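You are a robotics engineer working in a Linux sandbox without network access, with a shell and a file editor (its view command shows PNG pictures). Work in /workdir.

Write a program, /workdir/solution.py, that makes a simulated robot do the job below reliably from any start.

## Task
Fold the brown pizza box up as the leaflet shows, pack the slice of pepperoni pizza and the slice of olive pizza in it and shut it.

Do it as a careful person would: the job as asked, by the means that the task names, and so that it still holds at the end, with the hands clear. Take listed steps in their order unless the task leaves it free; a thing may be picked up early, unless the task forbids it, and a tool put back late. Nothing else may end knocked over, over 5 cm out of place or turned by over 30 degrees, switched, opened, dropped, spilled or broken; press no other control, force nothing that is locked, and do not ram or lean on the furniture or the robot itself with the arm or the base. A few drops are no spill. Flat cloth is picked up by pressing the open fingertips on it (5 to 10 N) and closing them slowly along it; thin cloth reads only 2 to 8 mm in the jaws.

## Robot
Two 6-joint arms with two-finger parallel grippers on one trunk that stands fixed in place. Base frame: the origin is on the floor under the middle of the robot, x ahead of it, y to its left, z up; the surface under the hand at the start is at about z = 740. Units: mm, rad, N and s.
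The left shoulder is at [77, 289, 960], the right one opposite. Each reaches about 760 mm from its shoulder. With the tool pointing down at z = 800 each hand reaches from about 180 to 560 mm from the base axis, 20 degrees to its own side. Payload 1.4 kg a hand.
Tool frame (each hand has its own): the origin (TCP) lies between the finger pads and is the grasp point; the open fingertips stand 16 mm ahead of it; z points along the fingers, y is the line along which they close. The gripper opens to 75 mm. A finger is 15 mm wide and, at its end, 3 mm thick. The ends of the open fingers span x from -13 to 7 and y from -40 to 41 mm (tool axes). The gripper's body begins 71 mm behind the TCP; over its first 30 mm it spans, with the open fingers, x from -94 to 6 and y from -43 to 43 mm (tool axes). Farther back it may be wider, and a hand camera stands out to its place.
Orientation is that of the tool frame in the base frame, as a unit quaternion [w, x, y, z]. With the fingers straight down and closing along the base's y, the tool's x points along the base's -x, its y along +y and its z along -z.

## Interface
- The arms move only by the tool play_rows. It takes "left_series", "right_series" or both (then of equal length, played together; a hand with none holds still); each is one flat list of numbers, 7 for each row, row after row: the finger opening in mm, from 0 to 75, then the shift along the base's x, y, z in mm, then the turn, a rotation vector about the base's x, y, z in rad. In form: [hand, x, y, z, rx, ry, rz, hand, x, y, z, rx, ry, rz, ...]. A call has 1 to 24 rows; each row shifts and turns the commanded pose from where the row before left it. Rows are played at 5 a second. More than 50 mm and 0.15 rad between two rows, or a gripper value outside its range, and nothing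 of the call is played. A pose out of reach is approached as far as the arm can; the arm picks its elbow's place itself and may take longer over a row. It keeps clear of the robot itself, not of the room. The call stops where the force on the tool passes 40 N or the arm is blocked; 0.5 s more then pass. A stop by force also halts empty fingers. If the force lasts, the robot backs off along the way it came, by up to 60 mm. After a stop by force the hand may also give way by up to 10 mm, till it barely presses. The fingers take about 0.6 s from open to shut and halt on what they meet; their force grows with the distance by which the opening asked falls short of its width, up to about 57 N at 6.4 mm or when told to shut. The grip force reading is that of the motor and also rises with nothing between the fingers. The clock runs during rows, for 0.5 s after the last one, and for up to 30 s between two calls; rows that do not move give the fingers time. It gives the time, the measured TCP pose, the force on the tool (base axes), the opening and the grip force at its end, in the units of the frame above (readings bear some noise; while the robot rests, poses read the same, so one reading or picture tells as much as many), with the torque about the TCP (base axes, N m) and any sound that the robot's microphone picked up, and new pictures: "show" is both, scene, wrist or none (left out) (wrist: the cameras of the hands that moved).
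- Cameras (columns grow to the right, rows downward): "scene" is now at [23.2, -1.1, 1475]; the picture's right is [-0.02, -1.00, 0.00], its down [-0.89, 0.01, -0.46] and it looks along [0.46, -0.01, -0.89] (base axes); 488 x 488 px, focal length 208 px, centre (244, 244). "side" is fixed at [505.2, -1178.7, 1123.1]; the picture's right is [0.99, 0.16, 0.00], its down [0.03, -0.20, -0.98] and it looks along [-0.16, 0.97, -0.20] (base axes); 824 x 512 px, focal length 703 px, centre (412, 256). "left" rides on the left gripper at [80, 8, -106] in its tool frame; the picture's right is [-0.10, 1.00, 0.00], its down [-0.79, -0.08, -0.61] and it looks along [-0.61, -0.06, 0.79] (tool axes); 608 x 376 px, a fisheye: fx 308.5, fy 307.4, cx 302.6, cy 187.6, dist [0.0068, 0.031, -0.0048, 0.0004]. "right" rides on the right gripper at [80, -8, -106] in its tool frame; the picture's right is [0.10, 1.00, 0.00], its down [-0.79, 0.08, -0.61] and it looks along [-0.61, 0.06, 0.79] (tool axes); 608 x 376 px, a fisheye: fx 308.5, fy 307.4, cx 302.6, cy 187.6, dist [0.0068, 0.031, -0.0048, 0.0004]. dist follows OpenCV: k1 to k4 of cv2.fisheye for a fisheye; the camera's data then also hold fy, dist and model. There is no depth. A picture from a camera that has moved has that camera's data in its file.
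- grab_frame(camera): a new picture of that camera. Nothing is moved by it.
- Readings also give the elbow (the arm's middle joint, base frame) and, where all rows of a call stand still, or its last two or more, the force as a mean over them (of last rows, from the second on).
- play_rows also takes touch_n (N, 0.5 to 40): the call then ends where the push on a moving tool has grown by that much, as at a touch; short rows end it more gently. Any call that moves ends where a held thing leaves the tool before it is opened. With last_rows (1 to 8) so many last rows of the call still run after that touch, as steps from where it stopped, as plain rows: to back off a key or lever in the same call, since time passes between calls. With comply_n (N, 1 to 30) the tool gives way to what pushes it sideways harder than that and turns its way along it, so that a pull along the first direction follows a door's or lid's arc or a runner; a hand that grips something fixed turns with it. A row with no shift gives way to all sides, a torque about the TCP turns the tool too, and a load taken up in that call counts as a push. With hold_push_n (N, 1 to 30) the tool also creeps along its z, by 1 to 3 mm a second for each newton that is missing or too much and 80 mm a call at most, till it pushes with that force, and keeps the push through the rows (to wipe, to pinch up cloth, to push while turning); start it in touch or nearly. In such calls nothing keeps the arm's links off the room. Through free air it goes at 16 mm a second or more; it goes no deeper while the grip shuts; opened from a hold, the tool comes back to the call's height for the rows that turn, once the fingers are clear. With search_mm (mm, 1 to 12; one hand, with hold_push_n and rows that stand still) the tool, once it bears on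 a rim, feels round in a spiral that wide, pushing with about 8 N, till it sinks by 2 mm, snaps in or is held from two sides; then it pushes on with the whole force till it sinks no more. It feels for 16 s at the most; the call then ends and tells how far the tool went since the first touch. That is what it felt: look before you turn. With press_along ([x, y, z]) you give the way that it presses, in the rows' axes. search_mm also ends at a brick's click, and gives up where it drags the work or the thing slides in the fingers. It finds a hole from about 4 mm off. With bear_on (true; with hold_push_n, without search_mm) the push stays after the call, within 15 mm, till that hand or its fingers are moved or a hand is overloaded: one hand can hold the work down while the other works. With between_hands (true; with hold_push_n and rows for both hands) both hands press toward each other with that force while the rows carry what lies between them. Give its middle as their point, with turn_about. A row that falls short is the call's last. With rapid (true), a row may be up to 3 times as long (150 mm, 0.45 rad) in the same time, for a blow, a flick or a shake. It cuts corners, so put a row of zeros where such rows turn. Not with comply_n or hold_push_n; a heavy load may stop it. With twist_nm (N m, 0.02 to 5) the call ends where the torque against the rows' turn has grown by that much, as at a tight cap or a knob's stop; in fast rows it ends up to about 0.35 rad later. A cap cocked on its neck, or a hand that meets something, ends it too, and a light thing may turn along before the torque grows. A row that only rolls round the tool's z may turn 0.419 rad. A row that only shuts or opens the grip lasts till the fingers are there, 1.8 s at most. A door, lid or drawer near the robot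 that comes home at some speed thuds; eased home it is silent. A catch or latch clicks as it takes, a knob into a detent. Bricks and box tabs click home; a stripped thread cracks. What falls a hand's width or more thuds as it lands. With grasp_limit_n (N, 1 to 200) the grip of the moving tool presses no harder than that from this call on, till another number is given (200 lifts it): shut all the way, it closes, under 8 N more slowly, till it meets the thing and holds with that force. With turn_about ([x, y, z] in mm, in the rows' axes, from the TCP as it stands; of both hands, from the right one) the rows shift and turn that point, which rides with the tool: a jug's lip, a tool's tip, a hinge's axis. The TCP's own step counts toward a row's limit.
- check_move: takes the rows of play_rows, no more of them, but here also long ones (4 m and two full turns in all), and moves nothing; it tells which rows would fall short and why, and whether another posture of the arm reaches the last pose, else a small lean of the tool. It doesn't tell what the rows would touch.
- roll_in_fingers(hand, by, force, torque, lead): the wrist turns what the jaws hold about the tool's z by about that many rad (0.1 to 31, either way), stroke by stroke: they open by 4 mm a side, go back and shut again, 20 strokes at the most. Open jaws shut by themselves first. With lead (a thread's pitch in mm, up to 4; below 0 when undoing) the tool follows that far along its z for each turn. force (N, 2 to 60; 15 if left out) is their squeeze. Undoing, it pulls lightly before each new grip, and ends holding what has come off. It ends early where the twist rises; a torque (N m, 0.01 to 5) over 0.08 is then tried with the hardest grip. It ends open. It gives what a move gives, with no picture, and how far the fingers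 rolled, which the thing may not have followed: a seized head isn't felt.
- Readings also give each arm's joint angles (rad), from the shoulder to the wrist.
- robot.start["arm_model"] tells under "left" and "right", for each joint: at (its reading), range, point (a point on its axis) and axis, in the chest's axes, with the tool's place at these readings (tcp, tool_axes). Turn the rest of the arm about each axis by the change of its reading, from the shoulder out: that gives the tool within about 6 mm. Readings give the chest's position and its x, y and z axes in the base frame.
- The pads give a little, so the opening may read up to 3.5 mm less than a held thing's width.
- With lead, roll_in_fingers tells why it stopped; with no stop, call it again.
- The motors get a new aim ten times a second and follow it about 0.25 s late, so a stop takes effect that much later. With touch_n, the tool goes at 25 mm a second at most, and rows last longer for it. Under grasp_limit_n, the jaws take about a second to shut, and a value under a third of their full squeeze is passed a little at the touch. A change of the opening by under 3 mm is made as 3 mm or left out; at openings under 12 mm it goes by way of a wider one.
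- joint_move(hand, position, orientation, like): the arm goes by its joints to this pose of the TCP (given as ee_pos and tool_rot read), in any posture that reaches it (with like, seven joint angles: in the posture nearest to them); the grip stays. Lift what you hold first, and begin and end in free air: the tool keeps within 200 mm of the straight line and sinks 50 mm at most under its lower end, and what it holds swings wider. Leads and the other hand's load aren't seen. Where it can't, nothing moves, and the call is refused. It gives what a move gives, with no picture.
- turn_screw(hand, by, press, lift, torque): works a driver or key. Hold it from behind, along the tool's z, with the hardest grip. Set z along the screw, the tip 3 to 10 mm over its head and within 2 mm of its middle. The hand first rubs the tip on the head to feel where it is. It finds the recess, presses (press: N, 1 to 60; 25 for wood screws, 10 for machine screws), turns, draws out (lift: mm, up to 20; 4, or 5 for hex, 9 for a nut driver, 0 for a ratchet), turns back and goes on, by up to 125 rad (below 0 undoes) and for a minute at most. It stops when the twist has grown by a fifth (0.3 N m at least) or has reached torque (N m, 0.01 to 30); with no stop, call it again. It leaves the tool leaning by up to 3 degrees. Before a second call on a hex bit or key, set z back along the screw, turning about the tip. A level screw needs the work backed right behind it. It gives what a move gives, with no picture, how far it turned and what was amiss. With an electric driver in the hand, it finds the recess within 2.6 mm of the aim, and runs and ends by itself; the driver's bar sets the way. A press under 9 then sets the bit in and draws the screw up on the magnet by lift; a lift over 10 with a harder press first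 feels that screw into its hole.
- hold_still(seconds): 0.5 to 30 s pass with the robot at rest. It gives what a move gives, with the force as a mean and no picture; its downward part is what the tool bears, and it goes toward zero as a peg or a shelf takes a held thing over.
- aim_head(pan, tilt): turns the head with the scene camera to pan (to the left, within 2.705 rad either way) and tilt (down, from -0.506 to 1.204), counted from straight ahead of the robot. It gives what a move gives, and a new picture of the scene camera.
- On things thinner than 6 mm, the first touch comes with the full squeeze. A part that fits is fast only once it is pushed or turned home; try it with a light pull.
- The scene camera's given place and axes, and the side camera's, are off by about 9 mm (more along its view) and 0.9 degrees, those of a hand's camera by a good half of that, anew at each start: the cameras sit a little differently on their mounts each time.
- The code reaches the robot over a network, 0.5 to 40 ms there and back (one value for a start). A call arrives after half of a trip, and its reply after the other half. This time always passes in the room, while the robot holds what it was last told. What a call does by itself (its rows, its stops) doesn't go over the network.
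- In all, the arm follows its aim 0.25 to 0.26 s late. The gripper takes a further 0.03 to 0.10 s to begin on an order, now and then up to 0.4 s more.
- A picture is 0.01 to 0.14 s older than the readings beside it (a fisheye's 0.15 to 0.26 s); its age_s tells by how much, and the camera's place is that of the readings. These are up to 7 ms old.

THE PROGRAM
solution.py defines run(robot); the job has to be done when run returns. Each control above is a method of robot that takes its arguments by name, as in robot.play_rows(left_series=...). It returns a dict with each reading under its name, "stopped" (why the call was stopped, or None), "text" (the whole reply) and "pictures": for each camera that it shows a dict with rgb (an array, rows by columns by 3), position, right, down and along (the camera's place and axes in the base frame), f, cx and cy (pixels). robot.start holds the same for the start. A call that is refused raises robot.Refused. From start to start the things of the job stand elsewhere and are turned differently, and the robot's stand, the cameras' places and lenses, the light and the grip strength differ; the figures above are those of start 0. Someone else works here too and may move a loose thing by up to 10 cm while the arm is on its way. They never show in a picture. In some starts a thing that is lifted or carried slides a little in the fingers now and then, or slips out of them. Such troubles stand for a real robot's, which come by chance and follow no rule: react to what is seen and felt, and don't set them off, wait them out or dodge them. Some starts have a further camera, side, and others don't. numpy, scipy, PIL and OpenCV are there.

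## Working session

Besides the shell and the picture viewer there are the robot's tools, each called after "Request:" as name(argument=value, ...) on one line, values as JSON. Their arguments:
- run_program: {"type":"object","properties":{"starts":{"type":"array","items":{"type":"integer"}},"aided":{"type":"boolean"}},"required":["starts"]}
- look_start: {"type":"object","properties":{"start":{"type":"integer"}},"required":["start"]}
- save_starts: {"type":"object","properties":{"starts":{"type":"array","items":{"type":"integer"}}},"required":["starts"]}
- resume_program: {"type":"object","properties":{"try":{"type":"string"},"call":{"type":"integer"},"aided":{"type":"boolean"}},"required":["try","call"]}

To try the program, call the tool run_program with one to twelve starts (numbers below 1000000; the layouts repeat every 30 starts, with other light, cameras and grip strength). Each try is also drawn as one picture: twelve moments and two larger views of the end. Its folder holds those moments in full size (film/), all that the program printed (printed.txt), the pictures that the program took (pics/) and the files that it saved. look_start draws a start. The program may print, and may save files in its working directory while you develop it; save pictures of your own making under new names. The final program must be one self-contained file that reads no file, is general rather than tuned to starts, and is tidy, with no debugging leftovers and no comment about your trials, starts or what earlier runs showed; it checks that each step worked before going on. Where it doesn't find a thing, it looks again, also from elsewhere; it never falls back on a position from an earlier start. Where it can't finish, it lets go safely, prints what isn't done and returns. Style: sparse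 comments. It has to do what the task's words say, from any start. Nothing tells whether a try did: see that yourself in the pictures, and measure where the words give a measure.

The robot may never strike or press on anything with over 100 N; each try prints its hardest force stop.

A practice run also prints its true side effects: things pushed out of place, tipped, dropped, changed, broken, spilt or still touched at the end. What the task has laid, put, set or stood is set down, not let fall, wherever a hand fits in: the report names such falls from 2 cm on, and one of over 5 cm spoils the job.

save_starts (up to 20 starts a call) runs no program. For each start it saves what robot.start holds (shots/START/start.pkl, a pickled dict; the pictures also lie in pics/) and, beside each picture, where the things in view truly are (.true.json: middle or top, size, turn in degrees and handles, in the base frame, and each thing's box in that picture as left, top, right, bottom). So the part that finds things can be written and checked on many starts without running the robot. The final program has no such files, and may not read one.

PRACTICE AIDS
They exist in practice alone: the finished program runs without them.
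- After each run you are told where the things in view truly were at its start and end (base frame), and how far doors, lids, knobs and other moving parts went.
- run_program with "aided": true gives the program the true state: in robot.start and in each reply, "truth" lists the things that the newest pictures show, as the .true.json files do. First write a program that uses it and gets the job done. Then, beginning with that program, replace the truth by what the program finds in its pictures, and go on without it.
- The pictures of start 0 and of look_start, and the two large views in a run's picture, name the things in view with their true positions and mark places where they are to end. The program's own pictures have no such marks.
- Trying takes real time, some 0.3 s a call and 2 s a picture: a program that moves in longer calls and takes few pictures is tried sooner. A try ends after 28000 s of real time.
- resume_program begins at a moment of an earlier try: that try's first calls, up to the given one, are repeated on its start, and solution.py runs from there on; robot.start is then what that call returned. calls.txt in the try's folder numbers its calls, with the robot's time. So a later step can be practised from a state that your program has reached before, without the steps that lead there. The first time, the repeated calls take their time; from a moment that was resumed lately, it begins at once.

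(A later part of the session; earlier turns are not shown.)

```bash
cd /workdir && for f in dev/harness.py dev/mk.sh dev/dry.py exp/qc.py exp/f1.py exp/f2.py exp/f3.py exp/f4.py; do echo "#### $f"; cat $f; done
```

```text
#### dev/harness.py
import pickle,time,os
class Spy:
    KNOWN=('stopped','text','clock','truth','pictures','taken','chest','head pan','left_','right_','left joints allow','right joints allow','stops so far')
    strict=True
    def __init__(s,robot,n=0):
        s.r=robot;s.start=robot.start;s.Refused=robot.Refused;s.n=n;s.log=[];s.truth={};s.clock=0;s.fresh=set();s.t0=time.time();s.note(robot.start)
    def note(s,r):
        s.clock=r.get('clock',s.clock);s.last=r
        for t in r.get('truth',[]): s.truth[t['name']]=dict(t,clock=s.clock)
    def __getattr__(s,name):
        f=getattr(s.r,name)
        def g(**kw):
            try: r=f(**kw)
            except s.Refused as e:
                print('  [refused]',name,e);raise
            s.n+=1;s.note(r)
            if r.get('stopped'): print(f'  [{s.n} stopped]',r['stopped'][:95],'of',[len(v)//7 for k,v in kw.items() if 'series' in k],r['left_ee_pos'],r['right_ee_pos'])
            for k in r:
                if not k.startswith(s.KNOWN): print(f'  [{s.n}]',k,str(r[k])[:200])
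            for m in re.findall(r'.{0,60}(?:click|sound|heard|thud).{0,60}',r.get('text','')): print(f'  [{s.n}] SOUND',m)
            s.log.append((s.n,name,kw,{k:v for k,v in r.items() if k not in('pictures','text')}))
            if s.strict and ('held thing' not in (r.get('stopped') or 'held thing') or any('out of reach' in k for k in r)): raise RuntimeError('abort')
            return r
        return g
TN={'front':'front wall','top':'wall top','inner':'inner wall','back':'back wall','lid':'lid','flap':'lid flap'}
for _s,_n in((1,'right'),(-1,'left')):
    TN.update({('side',_s):_n+' side',('front ear',_s):_n+' front ear',('back ear',_s):_n+' back ear',('wing',_s):_n+' lid wing'})
def short(n): return n if isinstance(n,str) else ''.join(w[0] for w in n[0].split())+('+' if n[1]>0 else '-')
def truth(rig,tag='',cams=('side',),adopt=False):
    s=rig.robot
    for c in cams:
        try: r=s.grab_frame(camera=c)
        except s.Refused: continue
        os.makedirs('v',exist_ok=True);cv2.imwrite(f'v/{s.n:04d}_{c}_{tag}.png',r['pictures'][c]['rgb'][...,::-1])
    o=f'T {s.n} {s.clock:.0f}s {tag}:'
    b=s.truth.get('brown pizza box')
    if b and b['clock']==s.clock:
        o+=f" box {b['centre']} {b['yaw']} t{b['tilt']}"
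    for h in HINGES:
        t=s.truth.get('brown pizza box '+TN[h])
        if t and t['clock']==s.clock:
            if abs(t['now'])>.5: o+=f" {short(h)}={t['now']:.0f}"
            if adopt: rig.box.expect(h,t['now'],1)
        else: o+=f' {short(h)}?'
    print(o)
def draw(rig,view,tag=''):
    if not hasattr(view,'edges'): return
    I=view.rgb[...,::-1].copy()
    for u,g in zip(view.edges['pixel'],view.good): cv2.circle(I,(int(round(u[0])),int(round(u[1]))),1,(0,255,0) if g else (0,0,255),-1)
    os.makedirs('d',exist_ok=True);cv2.imwrite(f'd/{rig.robot.n:04d}_{view.name}{tag}.png',I)
def save(rig,tag):
    s=rig.robot
    if s.log and s.log[-1][1]!='play_rows': rig.left.wait(1);rig.play()
    def flat(o):
        d={k:v for k,v in vars(o).items() if k not in('robot','arms','left','right','box','chain') and not callable(v)}
        return d
    pickle.dump((s.n,s.start,flat(rig),flat(rig.left),flat(rig.right),flat(rig.box)),open(f'{tag}.pkl','wb'))
    print('SAVED',tag,'call',s.n)
def load(robot,path,cls):
    n,start,a,l,r,b=pickle.load(open('/workdir/runs/'+path+'.pkl','rb'))
    s=Spy(robot,n);s.start=start;rig=cls(s)
    for o,d in((rig,a),(rig.left,l),(rig.right,r),(rig.box,b)): vars(o).update(d)
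    for a in rig.arms.values(): a.push=np.r_[a.push,0,0,0][:6]
    return rig
np.set_printoptions(precision=1,suppress=True,linewidth=200)
import builtins
def print(*a,**k):
    with open('log.txt','a') as f: builtins.print(*a,file=f)
def rep(rig,a,tag=''):
    o,B=rig.box.frames()['base'];p,r=a.pose();z=-(B.T@r)[:,2]
    print('  ',a.side[0],tag,B.T@(p-o),'plan',B.T@(a.pose(a.q_plan)[0]-o),'lean',deg(np.arcsin(z[:2])),'F',B.T@a.force,'w',a.width,rig.robot.last.get(a.side+'_grip_force'))
def ang(rig,h):
    live=lambda h:(lambda t:t if t and t['clock']==rig.robot.clock else None)(rig.robot.truth.get('brown pizza box '+TN[h]))
    if live(h): return live(h)['now']
    e=h[0]=='side' and (live(('front ear',h[1])) or live(('back ear',h[1])))
    if e:
        a=np.array(e['axis']);a*=np.sign(a[2]);return round(float(deg(np.arctan2(a[2],h[1]*a@rig.box.frames()['base'][1][:,0]))))
def wforce(a):
    J=a.chain.torques(a.q,np.eye(6))[:3];tau=(a.q_told-a.q)*STIFFNESS;w=1/(a.dead_band(a.q)*STIFFNESS)
    return np.linalg.lstsq(J.T*w[:,None],tau*w,rcond=None)[0]
#### dev/mk.sh
#!/bin/bash
cd /workdir; { for f in src/[a-y]_*.py dev/harness.py "$@"; do cat $f; echo; echo; done; } > solution.py; python3 -c "import solution"
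#### dev/dry.py
import sys,os;sys.path.insert(0,'/workdir');os.makedirs('/tmp/dry',exist_ok=True);os.chdir('/tmp/dry');open('log.txt','w')
import solution as S,numpy as np
class Mock:
    class Refused(Exception): pass
    start={}
    def reply(s,cam=None):
        rig=s.rig;r={'stopped':None,'text':'','clock':1.0,'pictures':{}}
        for n,a in rig.arms.items(): r.update({n+'_joint angles':np.insert(a.q_plan,2,0),n+'_width':a.opening,n+'_force':[0,0,0],n+'_grip_force':0})
        F=S.panel_frames(s.x[:3],s.x[3:17])
        r['truth']=[dict(name='brown pizza box',centre=[*s.x[:2],741],yaw=np.degrees(s.x[2]),tilt=0)]+[dict(name='brown pizza box '+S.TN[h],now=np.degrees(s.x[3+i]),pivot=F[h][0]+F[h][1]@S.PANELS[h][1]) for i,h in enumerate(S.HINGES)]
        if cam: r['pictures'][cam]=rig.robot.start['pictures'][cam]
        return r
    def play_rows(s,**k): return s.reply()
    hold_still=joint_move=play_rows
    def grab_frame(s,camera): return s.reply(camera)
m=Mock();old=S.load
def load(*a):
    m.rig=old(*a);m.x=m.rig.box.x.copy();return m.rig
S.load=load;S.run(m);print('dry ok',m.rig.robot.n)
#### exp/qc.py
def quick_cal(rig):
    s=rig.robot;b=s.truth['brown pizza box'];rig.box.x[:3]=*b['centre'][:2],rad(b['yaw'])
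    for i,v in enumerate((.5,.5,.008)): rig.box.cov[i,i]=v*v
    o,B=rig.box.frames()['base']
    L,R=rig.left,rig.right
    R.line(vec(300,-400,980),DOWN,75)
    for arm,views in((L,[((30,0,170),0,(0,0)),((20,120,130),50,(0,0)),((10,-40,100),-60,(-15,0)),((80,100,70),0,(-20,15)),((-40,0,80),10,(10,-15))]),
                     (R,[((0,-60,150),50,(-10,-15)),((-40,-80,100),0,(0,-20)),((0,-40,90),100,(-20,-20)),((20,-120,70),70,(0,0))])):
        for p,h,l in views:
            arm.line(o+B@vec(*p),B@attitude(h,l),75);arm.wait(3);rig.play()
            v=rig.picture(arm.side);t=rig.box.see_fingertips(v);q=rig.box.update(v);draw(rig,v)
            print(arm.side,t,round(q,2),arm.pose()[0]-arm.pose(arm.q_plan)[0],arm.errors[:6]*1000,arm.errors[18:24])
        if arm is L: L.line(vec(300,420,980),DOWN,75);rig.play()
#### exp/f1.py
def sync(rig,tag='',cams=('left',)):
    truth(rig,tag,cams,True);b=rig.robot.truth['brown pizza box']
    piv=[(rig.robot.truth.get('brown pizza box '+TN[h]),h) for h in('front','back',('side',1),('side',-1))]
    a=[(np.array(t['pivot'][:2]),PANELS[h][1][:2]) for t,h in piv if t and t['clock']==b['clock']]+[(np.array(b['centre'][:2]),np.zeros(2))]
    def res(x): return np.r_[np.concatenate([x[:2]+turn(Z,x[2])[:2,:2]@q-p for p,q in a]),deg(x[2])-b['yaw']]
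    rig.box.x[:3]=least_squares(res,[*b['centre'][:2],rad(b['yaw'])]).x
    return rig.box.frames()['base']
class Pin:
    pitch=0
    def __init__(s,rig,arm,H,along=0,flip=None):
        s.rig,s.arm,s.H=rig,arm,H
        p,r=rig.box.frames()[PANELS[H][0]];s.u=r@PANELS[H][2];s.u[2]=0;s.u=unit(s.u);s.e=cross(s.u,Z)
        s.c=p+r@PANELS[H][1]+along*s.e;s.c[2]=TABLE
        h=np.arctan2(s.e[1],s.e[0]);az=np.arctan2(*(s.c-arm.chain.foot)[1::-1])
        if flip is None: flip=abs(wrap(h-az))>np.pi/2
        s.h=deg(h)+180*flip
    def pose(s,lean,w,a,z):
        A=attitude(s.h,s.u*lean)@turn(Y,-rad(s.pitch));z=z+6*abs(np.sin(rad(s.pitch)));y=A[:,1]*np.sign(A[:,1]@s.u)
        return s.c-a*s.u+z*Z+y*(w/2+1.25),A,-y*(w/2+1.25)
    def put(s,lean,w,a,z=CARD,wc=None,N=0,M=0,share=1,inw=0,**k):
        p,A,arm=s.pose(lean,w,a,z)
        s.arm.line(p,A,w if wc is None else wc,push=np.r_[-N*Z-inw*s.u,cross(arm*share,-N*Z)+M*s.e],**k)
    def now(s):
        L=s.arm;p,r=L.pose();y=r[:,1]*np.sign(r[:,1]@s.u);F=np.array([s.u,Z])
        return F@(p-y*(L.width/2+1.25)-s.c),F@(p+y*(L.width/2+1.25)-s.c),deg(np.arcsin(-r[:,2]@s.u))
    def st(s,t):
        L=s.arm;a,b_,l=s.now();b=s.rig.robot.truth['brown pizza box']
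        print('  ',t,'pin',a,'out',b_,f'lean {l:.1f} w',L.width,'g',s.rig.robot.last.get(L.side+'_grip_force'),'F',-np.array([s.u,Z])@L.force,'ang',ang(s.rig,s.H),b['centre'],b['yaw'],b['tilt'])
def goto(rig,arm,p,A,w=None,high=825):
    p0,r0=arm.pose(arm.q_plan)
    if p0[2]<high: arm.line(vec(*p0[:2],high),push=(0,0,0))
    rig.travel(arm,vec(*p[:2],max(high,p[2])),A,w);arm.line(p,A)
def drag(rig,arm,place,at=(0,0),h=0):
    o,B=sync(rig,'drag',(arm.side,));at=vec(*at,0)
    goto(rig,arm,o+B@at+Z*15,B@attitude(h),75);arm.line(o+B@at+Z*2,step=6);arm.line(push=(0,0,-3));arm.wait(1)
    B1=turn(Z,rad(place[2]));goal=vec(*place[:2],o[2])+B1@at+Z*2;d=goal-o-B@at
    arm.line(goal,B1@attitude(h),push=unit(d)*1.2-3*Z,step=12);arm.wait(2);arm.line(push=(0,0,0));arm.line(goal+Z*70);rig.play();sync(rig,'dragged',(arm.side,))
def raise_panel(rig,arm,H,L,top,along=0,N=23,flip=None,amax=42):
    P=Pin(rig,arm,H,along,flip)
    goto(rig,arm,*P.pose(5,75,20,70)[:2],75);rig.play()
    for k in range(8):
        sync(rig,'stroke',(arm.side,));th=ang(rig,H)
        if th>.62*(top-16)-7: break
        P=Pin(rig,arm,H,along,flip);c,sn=np.cos(rad(th)),np.sin(rad(th))
        if th<3:
            a=71-L;l0=5.5
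            P.put(l0,75,a,60);P.put(l0,75,a,16);rig.settle(arm)
            P.put(l0,75,a,7,step=6);P.put(l0,75,a,5,N=N*.8,share=0,rows=3)
            for i in range(1,8): P.put(l0-i*.5,max(75-3*i,68),a-min(i,2),wc=75-3*i,N=N*.8,share=0);arm.wait(1)
            rig.play(grasp_limit_n=9);P.st('light')
            if arm.width>56:
                w=arm.width;a=w+1-L
                P.put(0,w,a,wc=w-9,N=N,inw=2);arm.wait(3)
                for l in range(-2,-19,-2): P.put(l,w,a,wc=w-9,N=N,M=min(270,-l*25),inw=3)
                rig.play(grasp_limit_n=16);P.st('rolled')
        else:
            a=min(69-L*c,amax)
            P.put(1,75,a,60);P.put(1,75,a,14);rig.settle(arm)
            w=a+L*c;P.put(1,75,a,3,step=6);P.put(0,75,a,N=N,rows=3)
            if th<50:
                P.put(-2,w,a,wc=w-8,N=N);arm.wait(3);rig.play(grasp_limit_n=8);P.st('touch')
                a=np.clip(arm.width+.5-L*c,a-5,a+5);h=L*sn
                for t in rad(np.arange(th+5,140,5)):
                    x,z=a+L*np.cos(t),L*np.sin(t);d=np.hypot(x,z);l=deg(np.arctan2(z,x)-np.arcsin(min(1,h/d)));w=np.sqrt(d*d-h*h)
                    P.put(-l,w-1,a,wc=w-5,N=N,M=min(270,l*25),inw=3)
                    if l>31: break
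                rig.play();P.st(('stuck',round(deg(t)),round(w)));t0=deg(t)
            else: t0=th+10;l=0
            if t0-l>36:
                for t in rad(np.r_[np.arange(t0+8,top,8),top]):
                    x,z=a+L*np.cos(t),L*np.sin(t);l=min(33,l+8)
                    if deg(t)<90+l: w=x*np.cos(rad(l))+z*np.sin(rad(l))
                    else:
                        r=min(.65*L,a*np.sin(rad(33))/np.sin(t-rad(33)));x,z=a+r*np.cos(t)+2*np.sin(t),r*np.sin(t)-2*np.cos(t)-1.4
                        if r<19: break
                        l=deg(np.arctan2(z,x));w=np.hypot(x,z)-2
                    P.put(-l,w,a,N=N,M=270,inw=3)
                arm.wait(2);rig.play(grasp_limit_n=14);P.st(('swept',round(deg(t)),round(w)))
                P.put(-15,min(75,a+L*.55),a,N=12,rows=5)
        p,A=arm.pose(arm.q_plan);arm.line(opening=min(75,max(arm.width,arm.opening)+6),rows=1);arm.wait(1);arm.line(push=(0,0,0),rows=2);arm.line(p-A[:,2]*15+Z*10);P.put(0,arm.opening,a,75);rig.play()


def hold(rig,arm,at,h,lean,N=12):
    o,B=rig.box.frames()['base'];A=B@attitude(h,lean);p=o+B@vec(*at,0)
    goto(rig,arm,p+Z*20,A,0);arm.line(p+Z*4,step=6);arm.line(push=(0,0,-N),rows=2);rig.play(grasp_limit_n=10)
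def lift(rig,arm,z=870):
    arm.line(push=(0,0,0),rows=2);p,A=arm.pose(arm.q_plan);arm.line(vec(*p[:2],z))
def ear(rig,arm,H,h,lean=(0,0),top=160,d=16,rho=32):
    o,B=rig.box.frames()['base'];A=B@attitude(h,lean);x=rig.box.x[3:17].copy();i=HINGES.index(H);_,pt,out,_=PANELS[H]
    def tip(t,back=0):
        x[i]=rad(t);p,r=panel_frames(rig.box.x[:3],x)[H];n=-r[:,2]
        c=p+r@(vec(133*H[1],pt[1],0)+out*rho)+n*(1.4+back+(6+.44*d)*abs(n@A[:,0])+(2.5+.2*d)*abs(n@A[:,1]))
        return c+A@vec(.44*d,0,d),-n
    t0=rig.box.angle(H);p,n=tip(t0,9)
    goto(rig,arm,p+Z*30,A,0);rig.settle(arm);arm.line(p)
    for t in np.linspace(t0,top,14): p,n=tip(t);arm.line(p,push=n*1.5)
    arm.wait(2);rig.play();truth(rig,'ear',(arm.side,));rep(rig,arm)
    arm.line(push=(0,0,0));arm.line(tip(top-30)[0]);arm.line(tip(top-60)[0]);lift(rig,arm,820);rig.play();sync(rig,'ear',(arm.side,))
#### exp/f2.py
FINGER_EDGES=unit(np.array([[x,y,-1] for x in(0,-.88) for y in(.25,-.25)]))
def margin(rig,arm,P,R,W,F,blocks=(),near=None):
    """P (v,n,3) world"""
    q,room=arm.solve(P,R);qc=q+arm.chain.torques(q,F)/STIFFNESS
    m=np.minimum(room,np.minimum(qc-arm.chain.low,arm.chain.high-qc).min(-1)-.04).min(-1)*150
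    ok=m>0
    if ok.any():
        told,true=arm.chain.balls(qc[ok],W[ok]),arm.balls(q[ok],W[ok])
        g=np.min([gap(told[...,:-3,:],Chain.RADII[:-3],TRUNK)-10,gap(true,Chain.RADII,rig.things.values())-10,gap(true[...,4:,:],Chain.RADII[4:],[TOP,*blocks])*3],0)
        m[ok]=np.minimum(m[ok],g.min(-1))
        if near is not None:
            g=np.minimum(gap_between(told[:,:,None],near[0]).min((1,2))-15,gap_between(true[:,:,None],near[1]).min((1,2))-5);m[ok]=np.minimum(m[ok],g)
    return m,q,qc
def ear_path(rig,H,top,h0,h1,lean,ts,rho=46):
    x=rig.box.x[3:17].copy();i=HINGES.index(H);par,pt,out,_=PANELS[H];p0,r0=rig.box.frames()[par];o=[]
    for t in ts:
        r=r0@turn(cross(out,Z),rad(t));m=r[:,2];A=attitude(h0+(h1-h0)*t/top,lean)
        for _ in range(2):
            n=unit((r0@turn(cross(out,Z),rad(max(t,15))))[:,2]*vec(1,1,0))
            e=FINGER_EDGES@A.T;k=(e@n).argmax();A=turn(unit(cross(n,e[k])),max(0,np.arcsin(e[k]@n)+rad(np.interp(t,[45,120],[3,-8]))))@A
        p=p0+r0@vec(99.5*H[1],pt[1],0)+r@out*rho-m*(1.4+6*abs(m@A[:,0])+2.5*abs(m@A[:,1]))
        o.append((p,A,0,np.r_[m*1.4*np.clip((t-ts[0]-10)/16,0,1),0,0,0]))
    out=rig.box.frames()['base'][1][:,0]*H[1];o.insert(0,(o[0][0]+Z*70+out*16,*o[0][1:]))
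    return [np.array(v,float) for v in zip(*o)]
def ear2(rig,H,top):
    o,B=rig.box.frames()['base'];t0=rig.box.angle(H)-12;blocks=card_blocks(rig.box.frames());C=[]
    for arm in rig.arms.values():
        d=o+B@PANELS[H][1]-arm.chain.foot;az=deg(np.arctan2(d[1],d[0]));u=unit(d[:2])
        V=[(round(az+a),round(az+b),B[:2,1]*arm.sign*l) for a in range(-100,101,25) for b in range(-100,101,25) if abs(a-b)<=100 for l in(0,16,32)]
        T=[np.array(v) for v in zip(*[ear_path(rig,H,top,*v,np.linspace(t0,top,6)) for v in V])]
        m,q,qc=margin(rig,arm,*T,blocks);tilt=deg(np.arccos(-T[1][...,2,2])).mean(1)
        C+=[(min(m[k],25)-tilt[k]-abs(V[k][0]-V[k][1])/20,m[k],arm,V[k],q[k],qc[k]) for k in np.nonzero(m>0)[0]]
    C.sort(key=lambda c:-c[0])
    for sc,m,arm,v,q,qc in C[:40]:
        oth=rig.other(arm);near=arm.chain.balls(qc,0.),arm.balls(q,0.)
        S=[vec(x,y,2) for x in(-60,0,60) for y in(-175,-60,0,60,170,240) if abs(x)<50 or abs(y)>100];Hs=[]
        for s_ in S:
            d=o+B@s_-oth.chain.foot;az=deg(np.arctan2(d[1],d[0]))
            for h in(-60,0,60):
                for l in[(0,0)]+[l*vec(np.cos(a),np.sin(a)) for l in(18,36) for a in np.arange(8)*np.pi/4]: Hs.append((o+B@s_,attitude(az+h,l),norm(s_-PANELS[H][1])/10+norm(l)/3))
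        P,R,cost=[np.array(x) for x in zip(*Hs)];n=len(P)
        hm,_,_=margin(rig,oth,P[:,None],R[:,None],np.zeros((n,1)),np.tile(vec(0,0,-20,0,0,0),(n,1,1)),blocks,near)
        if hm.max()>5: break
    else: raise Failed('no ear plan')
    k=np.where(hm>5,np.minimum(hm,25)-cost,-1e3).argmax();print('ear',H,len(C),arm.side,round(m),v,'holder',B.T@(P[k]-o),round(hm[k]))
    park(rig,arm);rig.play()
    goto(rig,oth,P[k]+Z*18,R[k],0);oth.line(P[k]+Z*2,step=6);oth.line(push=(0,0,-20),rows=3);rig.play(grasp_limit_n=10)
    P,R,W,F=ear_path(rig,H,top,*v,np.linspace(t0,top,18))
    out=B[:,0]*H[1];goto(rig,arm,P[0],R[0],0,815);P,R,F=P[1:],R[1:],F[1:];arm.line(P[0]+out*6,step=10);rig.settle(arm,2.5)
    for i,(p,r,f) in enumerate(zip(P,R,F)):
        arm.line(p,r,push=f)
        if i in(3,6,10,17): arm.wait(1);rig.play();truth(rig,'',(arm.side,)) if i==3 else 0;print('   ',ang(rig,H),ang(rig,PANELS[H][0]),B.T@(arm.pose()[0]-p),rig.robot.truth['brown pizza box']['centre'])
    for i in(15,13,11,9): arm.line(P[i],R[i],push=(0,0,0))
    lift(rig,arm,830);rig.play();lift(rig,oth,830);rig.play();sync(rig,'ear',(arm.side,))
def park(rig,arm):
    p0,r0=arm.pose(arm.q_plan)
    if p0[2]<825: lift(rig,arm,825)
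    rig.travel(arm,vec(340,arm.sign*380,900),DOWN)
#### exp/f3.py
def stroke(rig,arm,H,L,th,lmax=31,N=23,along=0,flip=None):
    P=Pin(rig,arm,H,along,flip);c,sn=np.cos(rad(th)),np.sin(rad(th))
    a=min(70-L*c,42);l0=5.5 if th<3 else 1
    goto(rig,arm,*P.pose(l0,75,a,60)[:2],75,790);P.put(l0,75,a,16,step=15);rig.settle(arm)
    P.put(l0,75,a,7,step=6);P.put(l0,75,a,5 if th<3 else 3,N=N*.8,share=0,rows=3)
    for i in range(1,8): P.put(l0*(1-i/11),max(75-3*i,68),a-min(i,2),wc=75-3*i,N=N*.8,share=0);arm.wait(1)
    rig.play(grasp_limit_n=9);P.st('light')
    a=arm.width+1-L*c;h=L*sn;w=arm.width
    P.put(0,w,a,wc=w-9,N=N,inw=2);arm.wait(3)
    for t in rad(np.arange(th+3,140,3)):
        x,z=a+L*np.cos(t),L*np.sin(t);d=np.hypot(x,z);l=deg(np.arctan2(z,x)-np.arcsin(min(1,h/d)));w=np.sqrt(d*d-h*h)
        P.put(-l,w-1,a,wc=w-8,N=N,M=min(270,l*15),inw=3)
        if l>lmax: break
    rig.play(grasp_limit_n=16);P.st(('stuck',round(deg(t)),round(w)));truth(rig,'',(arm.side,))
    p,A=arm.pose(arm.q_plan);arm.line(opening=75,rows=3);arm.wait(1);arm.line(push=(0,0,0),rows=2);arm.line(p-A[:,2]*15+Z*10);P.put(0,arm.opening,a,65);rig.play()
    sync(rig,'',(arm.side,))
def chain(f,b,rho):
    w=lambda a:vec(0,-np.cos(rad(a)),np.sin(rad(a)))
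    return vec(0,-91.5,0)+48.2*w(f)+6.8*w(f+b/2)+rho*w(f+b)-1.4*w(f+b+90),w(f+b+90)
def fst(rig,arm,t=''):
    o,B=rig.box.frames()['base'];b=rig.robot.truth['brown pizza box']
    print('  ',t,B.T@(arm.pose()[0]-arm.pose(arm.q_plan)[0]),'w',arm.width,'F',B.T@wforce(arm),[ang(rig,h) for h in('front','top','inner',('side',1),('side',-1),('front ear',1),('front ear',-1))],b['centre'],b['tilt'])
#### exp/f4.py
def crease(rig,arm,H,L,top,along=0,N=23,flip=None,amax=44,flex=0,pitch=0,tries=6):
    for k in range(tries):
        sync(rig,'stroke',(arm.side,));th=ang(rig,H)
        if th is None: th=rig.box.angle(H)
        if th>.62*(top-flex-16)-7: break
        P=Pin(rig,arm,H,along,flip);P.pitch=pitch;c,sn=np.cos(rad(th)),np.sin(rad(th))
        a=min(70-L*c,amax);l0=5.5 if th<3 else 1;l=0;t0=th
        if k==0: goto(rig,arm,*P.pose(l0,75,a,62)[:2],75,805)
        else: P.put(l0,75,a,62)
        P.put(l0,75,a,16,step=10);rig.settle(arm)
        P.put(l0,75,a,7,step=6);P.put(l0,75,a,5 if th<3 else 3,N=N*.8,share=0,rows=3)
        if 30<=th<45:
            w=a+L*c;P.put(0,w,a,N=N,rows=3)
        if th<45:
            w=a+L*c
            for i,wc in enumerate(np.arange(72,w-17,-3) if th<30 else []): P.put(l0*max(.4,1-i/11),max(wc,w-2),a-min(i+1,2),wc=wc,N=N*.8,share=0);arm.wait(1 if wc<w+4 else 0)
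            rig.play(grasp_limit_n=9);P.st('light')
            w=arm.width;a=np.clip(w+1-L*c,a-10,a+5) if th<30 else a;h=L*sn
            P.put(0,w,a,wc=w-9,N=N,inw=2);arm.wait(3)
            for t in rad(np.arange(th+3,140,3)):
                x,z=a+L*np.cos(t),L*np.sin(t);d=np.hypot(x,z);l=deg(np.arctan2(z,x)-np.arcsin(min(1,h/d)));w=np.sqrt(d*d-h*h)
                P.put(-l,w-1,a,wc=w-8,N=N,M=min(270,l*15),inw=3)
                if l>31: break
            rig.play(grasp_limit_n=16 if th<20 else 11);P.st(('stuck',round(deg(t)),round(w)));t0=deg(t)
        if t0-l>36:
            for t in rad(np.r_[np.arange(t0+8,top,8),top]):
                r=min(.62*L,a*np.sin(rad(33))/np.sin(max(t,1.6)-rad(33)));x,z=a+r*np.cos(t)+2*np.sin(t),r*np.sin(t)-2*np.cos(t)-1.4
                l=min(33,l+8,deg(np.arctan2(z,x)) if deg(t)>115 else 33)
                w=max(np.hypot(x,z)-2 if deg(t)>115 else 0,(a+L*np.cos(t))*np.cos(rad(l))+L*np.sin(t)*np.sin(rad(l)))
                P.put(-l,min(w,75),a,N=N,M=np.interp(deg(t),[100,160],[250,-60]),inw=3)
            arm.wait(2);rig.play(grasp_limit_n=14);P.st(('swept',round(deg(t)),round(w)));truth(rig,'',(arm.side,))
            P.put(-25,a+5,a,N=15,M=100,rows=3);P.put(-12,72,a,N=12,rows=3)
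        p,A=arm.pose(arm.q_plan);arm.line(opening=75,rows=3);arm.line(push=(0,0,0),rows=2);arm.line(p-A[:,2]*15+Z*10);P.put(0,75,a,66,step=15);rig.play()
```

```bash
cd /workdir && for f in exp/f6.py exp/f7.py exp/e30.py exp/e31.py exp/e32.py exp/e33.py exp/e38.py exp/e39.py; do echo "#### $f"; cat $f; done
```

```text
#### exp/f6.py
def pinch_side(rig,L,s,y=45,N=8):
    o,B=sync(rig,'',(L.side,));A=B@attitude(-90,(0,15));p=o+B@vec(86.5*s,y,8)
    goto(rig,L,p+Z*60+B[:,0]*6*s,A,45,815);rig.settle(L,2);L.line(p+B[:,0]*2*s,step=10);rig.settle(L)
    L.line(p,opening=0,rows=5);L.wait(3);rig.play(grasp_limit_n=8);L.line(p-Z*4,push=(0,0,-N),rows=3);L.wait(2);rig.play(grasp_limit_n=30);fst(rig,L,'pinch')
def unpinch(rig,L):
    L.line(push=(0,0,0),rows=2);L.line(opening=35,rows=3);p,A=L.pose(L.q_plan);L.line(p+Z*65,step=15);rig.play()
def tipat(f,t,i,rho):
    d=lambda a:vec(0,-np.cos(rad(a)),np.sin(rad(a)))
    return vec(0,-91.5,0)+48.2*d(f)+6.8*d(f+t)+rho*d(f+t+i)-1.4*d(f+t+i+90),d(f+t+i+90)
def front_up(rig,L,R,x=0,pitch=15):
    p0,A0=L.pose(L.q_plan);L.line(p0+Z*24,push=(0,0,.5),step=6);rig.settle(L);o,B=sync(rig,'lifted',('left','right'));W=lambda p:o+B@(p+X*x)
    print(rig.robot.truth['brown pizza box inner wall'])
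    A=lambda l:B@attitude(0,(0,-l))@turn(Y,-rad(pitch))
    goto(rig,R,W(vec(0,-215,40)),A(36),0);R.line(W(vec(0,-204,8)),step=8);rig.settle(R,1);R.line(W(vec(0,-200,5)),step=5);rig.settle(R,1);fst(rig,R);truth(rig,'',('right',))
    R.line(W(vec(0,-188,6)),step=4,push=B@vec(0,1,0));R.wait(1);rig.play();fst(rig,R,'under')
    L.line(p0,push=B@vec(0,-1,-20),rows=8);R.line(W(vec(0,-186,14)),push=B@vec(0,2.5,2),rows=8);rig.play();fst(rig,R,'down');o,B=sync(rig,'',('right',))
    for f in range(10,91,5):
        p,n=tipat(f,8,7,44.5);a=max(f+15,63);p=p-11*vec(0,-np.cos(rad(a)),np.sin(rad(a)))
        R.line(W(p-Y*2.5),A(np.interp(f,[10,60],[36,30])),push=B@(n*2.3+Y*np.interp(f,[10,50],[2,0])))
        if f%20==10: R.wait(1);rig.play();fst(rig,R,f)
    truth(rig,'up',('left','right'));save(rig,'up')
    for t in(15,25,35,45,55):
        p,n=tipat(90.5,t,12,32);L.line(push=B@vec(0,-3,-20));R.line(W(p-Y*2.5),push=B@n*np.interp(t,[15,55],[5,4.5]),rows=2);R.wait(1);rig.play();fst(rig,R,t)
        if ang(rig,'top')+ang(rig,'inner')>55: break
    truth(rig,'bent',('left','right'));save(rig,'bent')
#### exp/f7.py
def carry(rig,arm,place,at,h,lean=(0,0)):
    o,B=sync(rig,'',(arm.side,));A=attitude(h,lean);at=vec(*at,20)
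    goto(rig,arm,o+B@at+Z*50,B@A,45,815);rig.settle(arm,2);arm.line(o+B@at,step=10);rig.settle(arm)
    arm.line(opening=0,rows=5);arm.wait(3);rig.play(grasp_limit_n=8);arm.wait(2);rig.play(grasp_limit_n=30)
    B1=turn(Z,rad(place[2]));arm.line(vec(*place[:2],o[2]+2)+B1@at,B1@A,step=10);rig.settle(arm);unpinch(rig,arm);sync(rig,'carried',(arm.side,))
def lst(rig,arm,t=''):
    o,B=rig.box.frames()['base'];b=rig.robot.truth['brown pizza box']
    print('  ',t,B.T@(arm.pose()[0]-arm.pose(arm.q_plan)[0]),'F',B.T@wforce(arm),[ang(rig,h) for h in('back','lid','flap',('wing',1),('wing',-1),('side',1),('side',-1))],b['centre'],b['yaw'],b['tilt'])
def lidat(b,l,rho):
    d=lambda a:vec(0,np.cos(rad(a)),np.sin(rad(a)))
    return vec(0,91.5,0)+48.2*d(b)+rho*d(b+l)-1.4*d(b+l+90),d(b+l+90)
def servo(rig,arms,n=4,lim=7,within=1.5):
    rig.play()
    for _ in range(n):
        E={a:a.pose(a.q_plan)[0]-a.pose()[0] for a in arms}
        if max(norm(e) for e in E.values())<within: break
        for a,e in E.items(): a.line(push=np.r_[np.clip(a.push[:3]+e*vec(.17,.17,.35),-lim,lim),a.push[3:]]);a.wait(1)
        rig.play()
def back_up(rig,L,R):
    o,B=sync(rig);W=lambda *p:o+B@vec(*p)
    A=B@attitude(0)@turn(Y,-rad(10))
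    goto(rig,R,W(-20,-88,75),A,45,815);rig.settle(R,2);R.line(W(-20,-88,25),step=10);rig.settle(R)
    R.line(opening=0,rows=5);R.wait(3);rig.play(grasp_limit_n=8);R.wait(2);rig.play(grasp_limit_n=40)
    T=turn(X,rad(9));R.line(W(0,-91.5,0)+B@T@vec(-20,3.5,25),B@T@B.T@A,push=(0,0,-5),rows=5);rig.play();o,B=sync(rig,'tilt',('left','right'))
    AL=lambda l:B@attitude(0,(0,l))
    goto(rig,L,W(0,365,30),AL(35),0);L.line(W(0,335,8),step=8);rig.settle(L);L.line(W(0,306,8),step=6);L.wait(1);rig.play();lst(rig,L,'under')
    R.line(W(-20,-88,25),A,push=(0,0,-15),rows=5);L.line(W(0,300,35),rows=5);rig.play();truth(rig,'',('side',));lst(rig,L)
    for b in range(15,91,5):
        p,n=lidat(b,6,173);a=max(b+6,62);p=p-14*vec(0,np.cos(rad(a)),np.sin(rad(a)))
        L.line(W(*p)+B[:,1]*2.5,AL(np.interp(b,[30,90],[35,20])),push=B@n*1.2)
        if b%15==0: L.wait(1);rig.play();lst(rig,L,b)
    for l in(10,20,30):
        p,n=lidat(90,l,np.interp(l,[0,30],[155,110]));L.line(W(*p)+B[:,1]*2.5,AL(30),push=B@n*2,rows=2);L.wait(1);rig.play();lst(rig,L,l)
    truth(rig,'',('right','left','side'));save(rig,'back')
def flapat(l,f,rho):
    d=lambda a:vec(0,np.cos(rad(a)),np.sin(rad(a)))
    return vec(0,91.5,48.2)+173.1*d(90+l)+rho*d(90+l+f)-1.4*d(180+l+f),d(180+l+f)
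#### exp/e30.py
def run(robot):
    rig=load(robot,'045_start22/up',Rig);L,R=rig.left,rig.right;x=-20;pitch=15
    o,B=sync(rig,'',('right',));W=lambda p:o+B@(p+X*x)
    def putB(t,i,rho,l,F,gapA=0,w=None,sq=0,rows=2):
        p,n=tipat(90.5,t,i,rho);c=vec(0,np.cos(rad(l)),np.sin(rad(l)));p=p-c*2.5*(n@c>0)
        if w is None: w=max((p[1]+92.9+gapA)/c[1],8.4)
        f=n*F if np.isscalar(F) else vec(*F)
        R.line(W(p-c*w/2),B@attitude(0,(0,-l))@turn(Y,-rad(pitch)),w-sq,push=np.r_[B@f,B@cross(c*w/2,f)],rows=rows)
    putB(10,7,33,32,3.5,w=48,rows=8);R.wait(1);rig.play(grasp_limit_n=25);fst(rig,R,'open')
    for t in(15,25,35,45):
        L.line(push=B@vec(0,-3,-20));putB(t,13,32,38,5,w=48);R.wait(1);rig.play();fst(rig,R,t)
    putB(46,16,32,38,(0,0,-7),gapA=0,rows=4);L.line(push=B@vec(0,0,-10),rows=4);R.wait(1);rig.play();fst(rig,R,'hold');truth(rig,'',('right','left'))
    unpinch(rig,L);fst(rig,R,'released');save(rig,'free')
    pinch_side(rig,L,1);fst(rig,R,'far');o,B=sync(rig,'',('right','left'));save(rig,'far')
    for b in(70,80,90,100):
        putB(b-14,14,32,np.interp(b,[60,100],[38,30]),4);R.wait(1);rig.play();fst(rig,R,b)
    truth(rig,'',('right','left'));save(rig,'b100')
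#### exp/e31.py
def run(robot):
    rig=load(robot,'046_start22/far',Rig);L,R=rig.left,rig.right;x=-20;pitch=15
    o,B=sync(rig,'',('right',));W=lambda p:o+B@(p+X*x)
    def putB(t,i,rho,l,F,gapA=0,w=None,sq=0,rows=2):
        p,n=tipat(90.5,t,i,rho);c=vec(0,np.cos(rad(l)),np.sin(rad(l)));p=p-c*2.5*(n@c>0)
        if w is None: w=max((p[1]+92.9+gapA)/c[1],8.4)
        f=n*F if np.isscalar(F) else vec(*F)
        R.line(W(p-c*w/2),B@attitude(0,(0,-l))@turn(Y,-rad(pitch)),w-sq,push=np.r_[B@f,B@cross(c*w/2,f*Z)],rows=rows)
    L.line(push=B@vec(0,-3,-20),rows=2)
    for b in range(70,161,10):
        t=min(b-13,97);putB(t,b-t,np.interp(b,[60,100],[32,39]),np.interp(b,[60,100,160],[38,30,-5]),(0,np.interp(b,[100,160],[6,3]),-4));R.wait(1);rig.play(grasp_limit_n=25);fst(rig,R,b)
    save(rig,'jam')
    for sq,l in((4,-3),(8,0),(12,2),(20,2)):
        putB(97,65,39,l,(0,1,-1),sq=sq);R.wait(3);rig.play(grasp_limit_n=50);fst(rig,R,sq);print(rig.robot.last['right_grip_force'])
    truth(rig,'',('right','left'));save(rig,'sq')
    R.line(opening=35,push=(0,0,0),rows=4);R.wait(2);rig.play();fst(rig,R,'open');lift(rig,R,830);rig.play();unpinch(rig,L);truth(rig,'',('right','left'));save(rig,'latched')
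#### exp/e32.py
def run(robot):
    rig=load(robot,'048_start22/sq',Rig);L,R=rig.left,rig.right
    o,B=sync(rig,'',('right',));W=lambda *p:o+B@vec(*p)
    for g in(20,12,8,5,3,1):
        R.line(opening=0,push=(0,0,-5),rows=2);R.wait(4);rig.play(grasp_limit_n=g);fst(rig,R,(g,rig.robot.last['right_grip_force']))
    R.line(opening=35,push=(0,0,0),rows=4);R.wait(2);rig.play();fst(rig,R,'open');lift(rig,R,830);rig.play();unpinch(rig,L);truth(rig,'',('right','left'));save(rig,'latched')
#### exp/e33.py
def run(robot):
    rig=load(robot,'051_start22/latched',Rig);L,R=rig.left,rig.right
    o,B=sync(rig,'',('right',));W=lambda *p:o+B@vec(*p)
    park(rig,L);rig.play()
    A=B@attitude(0)@turn(Y,-rad(15))
    goto(rig,R,W(-30,-86,70),A,0);rig.settle(R,1);R.line(W(-30,-86,54),step=5)
    for N in(2,6,10,14,18,22):
        R.line(W(-30,-86,53),push=(0,0,-N),rows=2);R.wait(1);rig.play();fst(rig,R,N)
    lift(rig,R,830);rig.play();truth(rig,'look',('right',));save(rig,'pressed')
#### exp/e38.py
def run(robot):
    rig=load(robot,'054_start22/w-',Rig);L,R=rig.left,rig.right
    crease(rig,L,('wing',1),38,180,tries=1,amax=48);crease(rig,L,'flap',39,115);save(rig,'flat')
    back_up(rig,L,R)
    o,B=sync(rig,'',('side',));W=lambda *p:o+B@vec(*p)
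    AL=lambda l:B@attitude(0,(0,l))
    def putA(z,l,w,N=0,y=-93,**k):
        c=vec(0,np.cos(rad(l)),np.sin(rad(l)));R.line(W(-20,y,z)+B@c*w/2,B@attitude(0,(0,-l))@turn(Y,-rad(10)),w,push=B@vec(0,N,0),**k)
    putA(25,0,22,1,rows=3);putA(42,0,22,1,rows=3);putA(40,48,22,1);rig.play();lst(rig,R,'rolled')
    for l in(38,46,54,60):
        p,n=lidat(90,l,105);L.line(W(*p)+B[:,1]*2.5,AL(35),push=B@(n*2),rows=2);L.wait(1);rig.play();lst(rig,L,l)
    putA(45,48,22,y=-150);rig.play();lst(rig,L,'alone');truth(rig,'',('right','left','side'));save(rig,'l60')
#### exp/e39.py
def run(robot):
    rig=load(robot,'058_start22/l60',Rig);L,R=rig.left,rig.right
    o,B=sync(rig,'',('side',));W=lambda *p:o+B@vec(*p)
    AL=lambda l:B@attitude(0,(0,l));AR=B@attitude(0,(0,-30))@turn(Y,-rad(5));f0=ang(rig,'flap');l0=ang(rig,'lid')
    def put(l,f,F,off=0,**k):
        p,n=flapat(l,f,24);R.line(W(*(p-n*off))+B@vec(0,.866,.5)*17,AR,34,push=B@n*F,**k)
    goto(rig,R,W(*flapat(l0,f0,24)[0])+B@vec(0,10,35),AR,34);put(l0,f0,0,6,step=8);rig.settle(R)
    for l,f,F in((l0,f0+8,.3),(l0+1,58,.7),(l0+3,68,1.3)): put(l,f,F,rows=2);R.wait(1);rig.play(grasp_limit_n=20);lst(rig,R,(l,f))
    p,A=L.pose(L.q_plan);L.line(p+B@vec(0,25,30),push=(0,0,0));L.line(W(0,110,90));L.line(W(0,103,41),step=12);rig.settle(L);L.line(W(0,95.5,41),step=4);rig.play();lst(rig,L,'backstop')
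    for l,f,F in((64,80,2.5),(68,92,3.6),(72,104,4.5),(76,104,4.5),(79,101,4)):
        put(l,f,F,rows=3);L.line(push=-B[:,1]*F*np.sin(rad(l+f-90)),rows=3);R.wait(1);rig.play();lst(rig,R,(l,f));servo(rig,(L,R),2,within=3);lst(rig,R,'R');lst(rig,L,'L')
    truth(rig,'',('right','left','side'));save(rig,'tucked')
    p,A=R.pose(R.q_plan);R.line(p+B@vec(0,-10,3),push=(0,0,0),rows=3);L.line(push=(0,0,0),rows=3);R.line(W(0,-85,110));R.line(opening=0,rows=3);rig.play();lst(rig,R,'let go')
    R.line(W(0,-65,100),B@attitude(0,(0,-15))@turn(Y,-rad(5)));R.line(W(0,-65,78),step=8);R.line(W(0,-65,50),push=(0,0,-4),step=5);R.line(push=(0,0,-8),rows=2);rig.play();lst(rig,R,'pressed')
    lift(rig,R,870);L.line(W(0,115,41));lift(rig,L,870);rig.play();truth(rig,'',('right','left','side'));rig.robot.hold_still(seconds=20);lst(rig,R,'later');save(rig,'shut')
```

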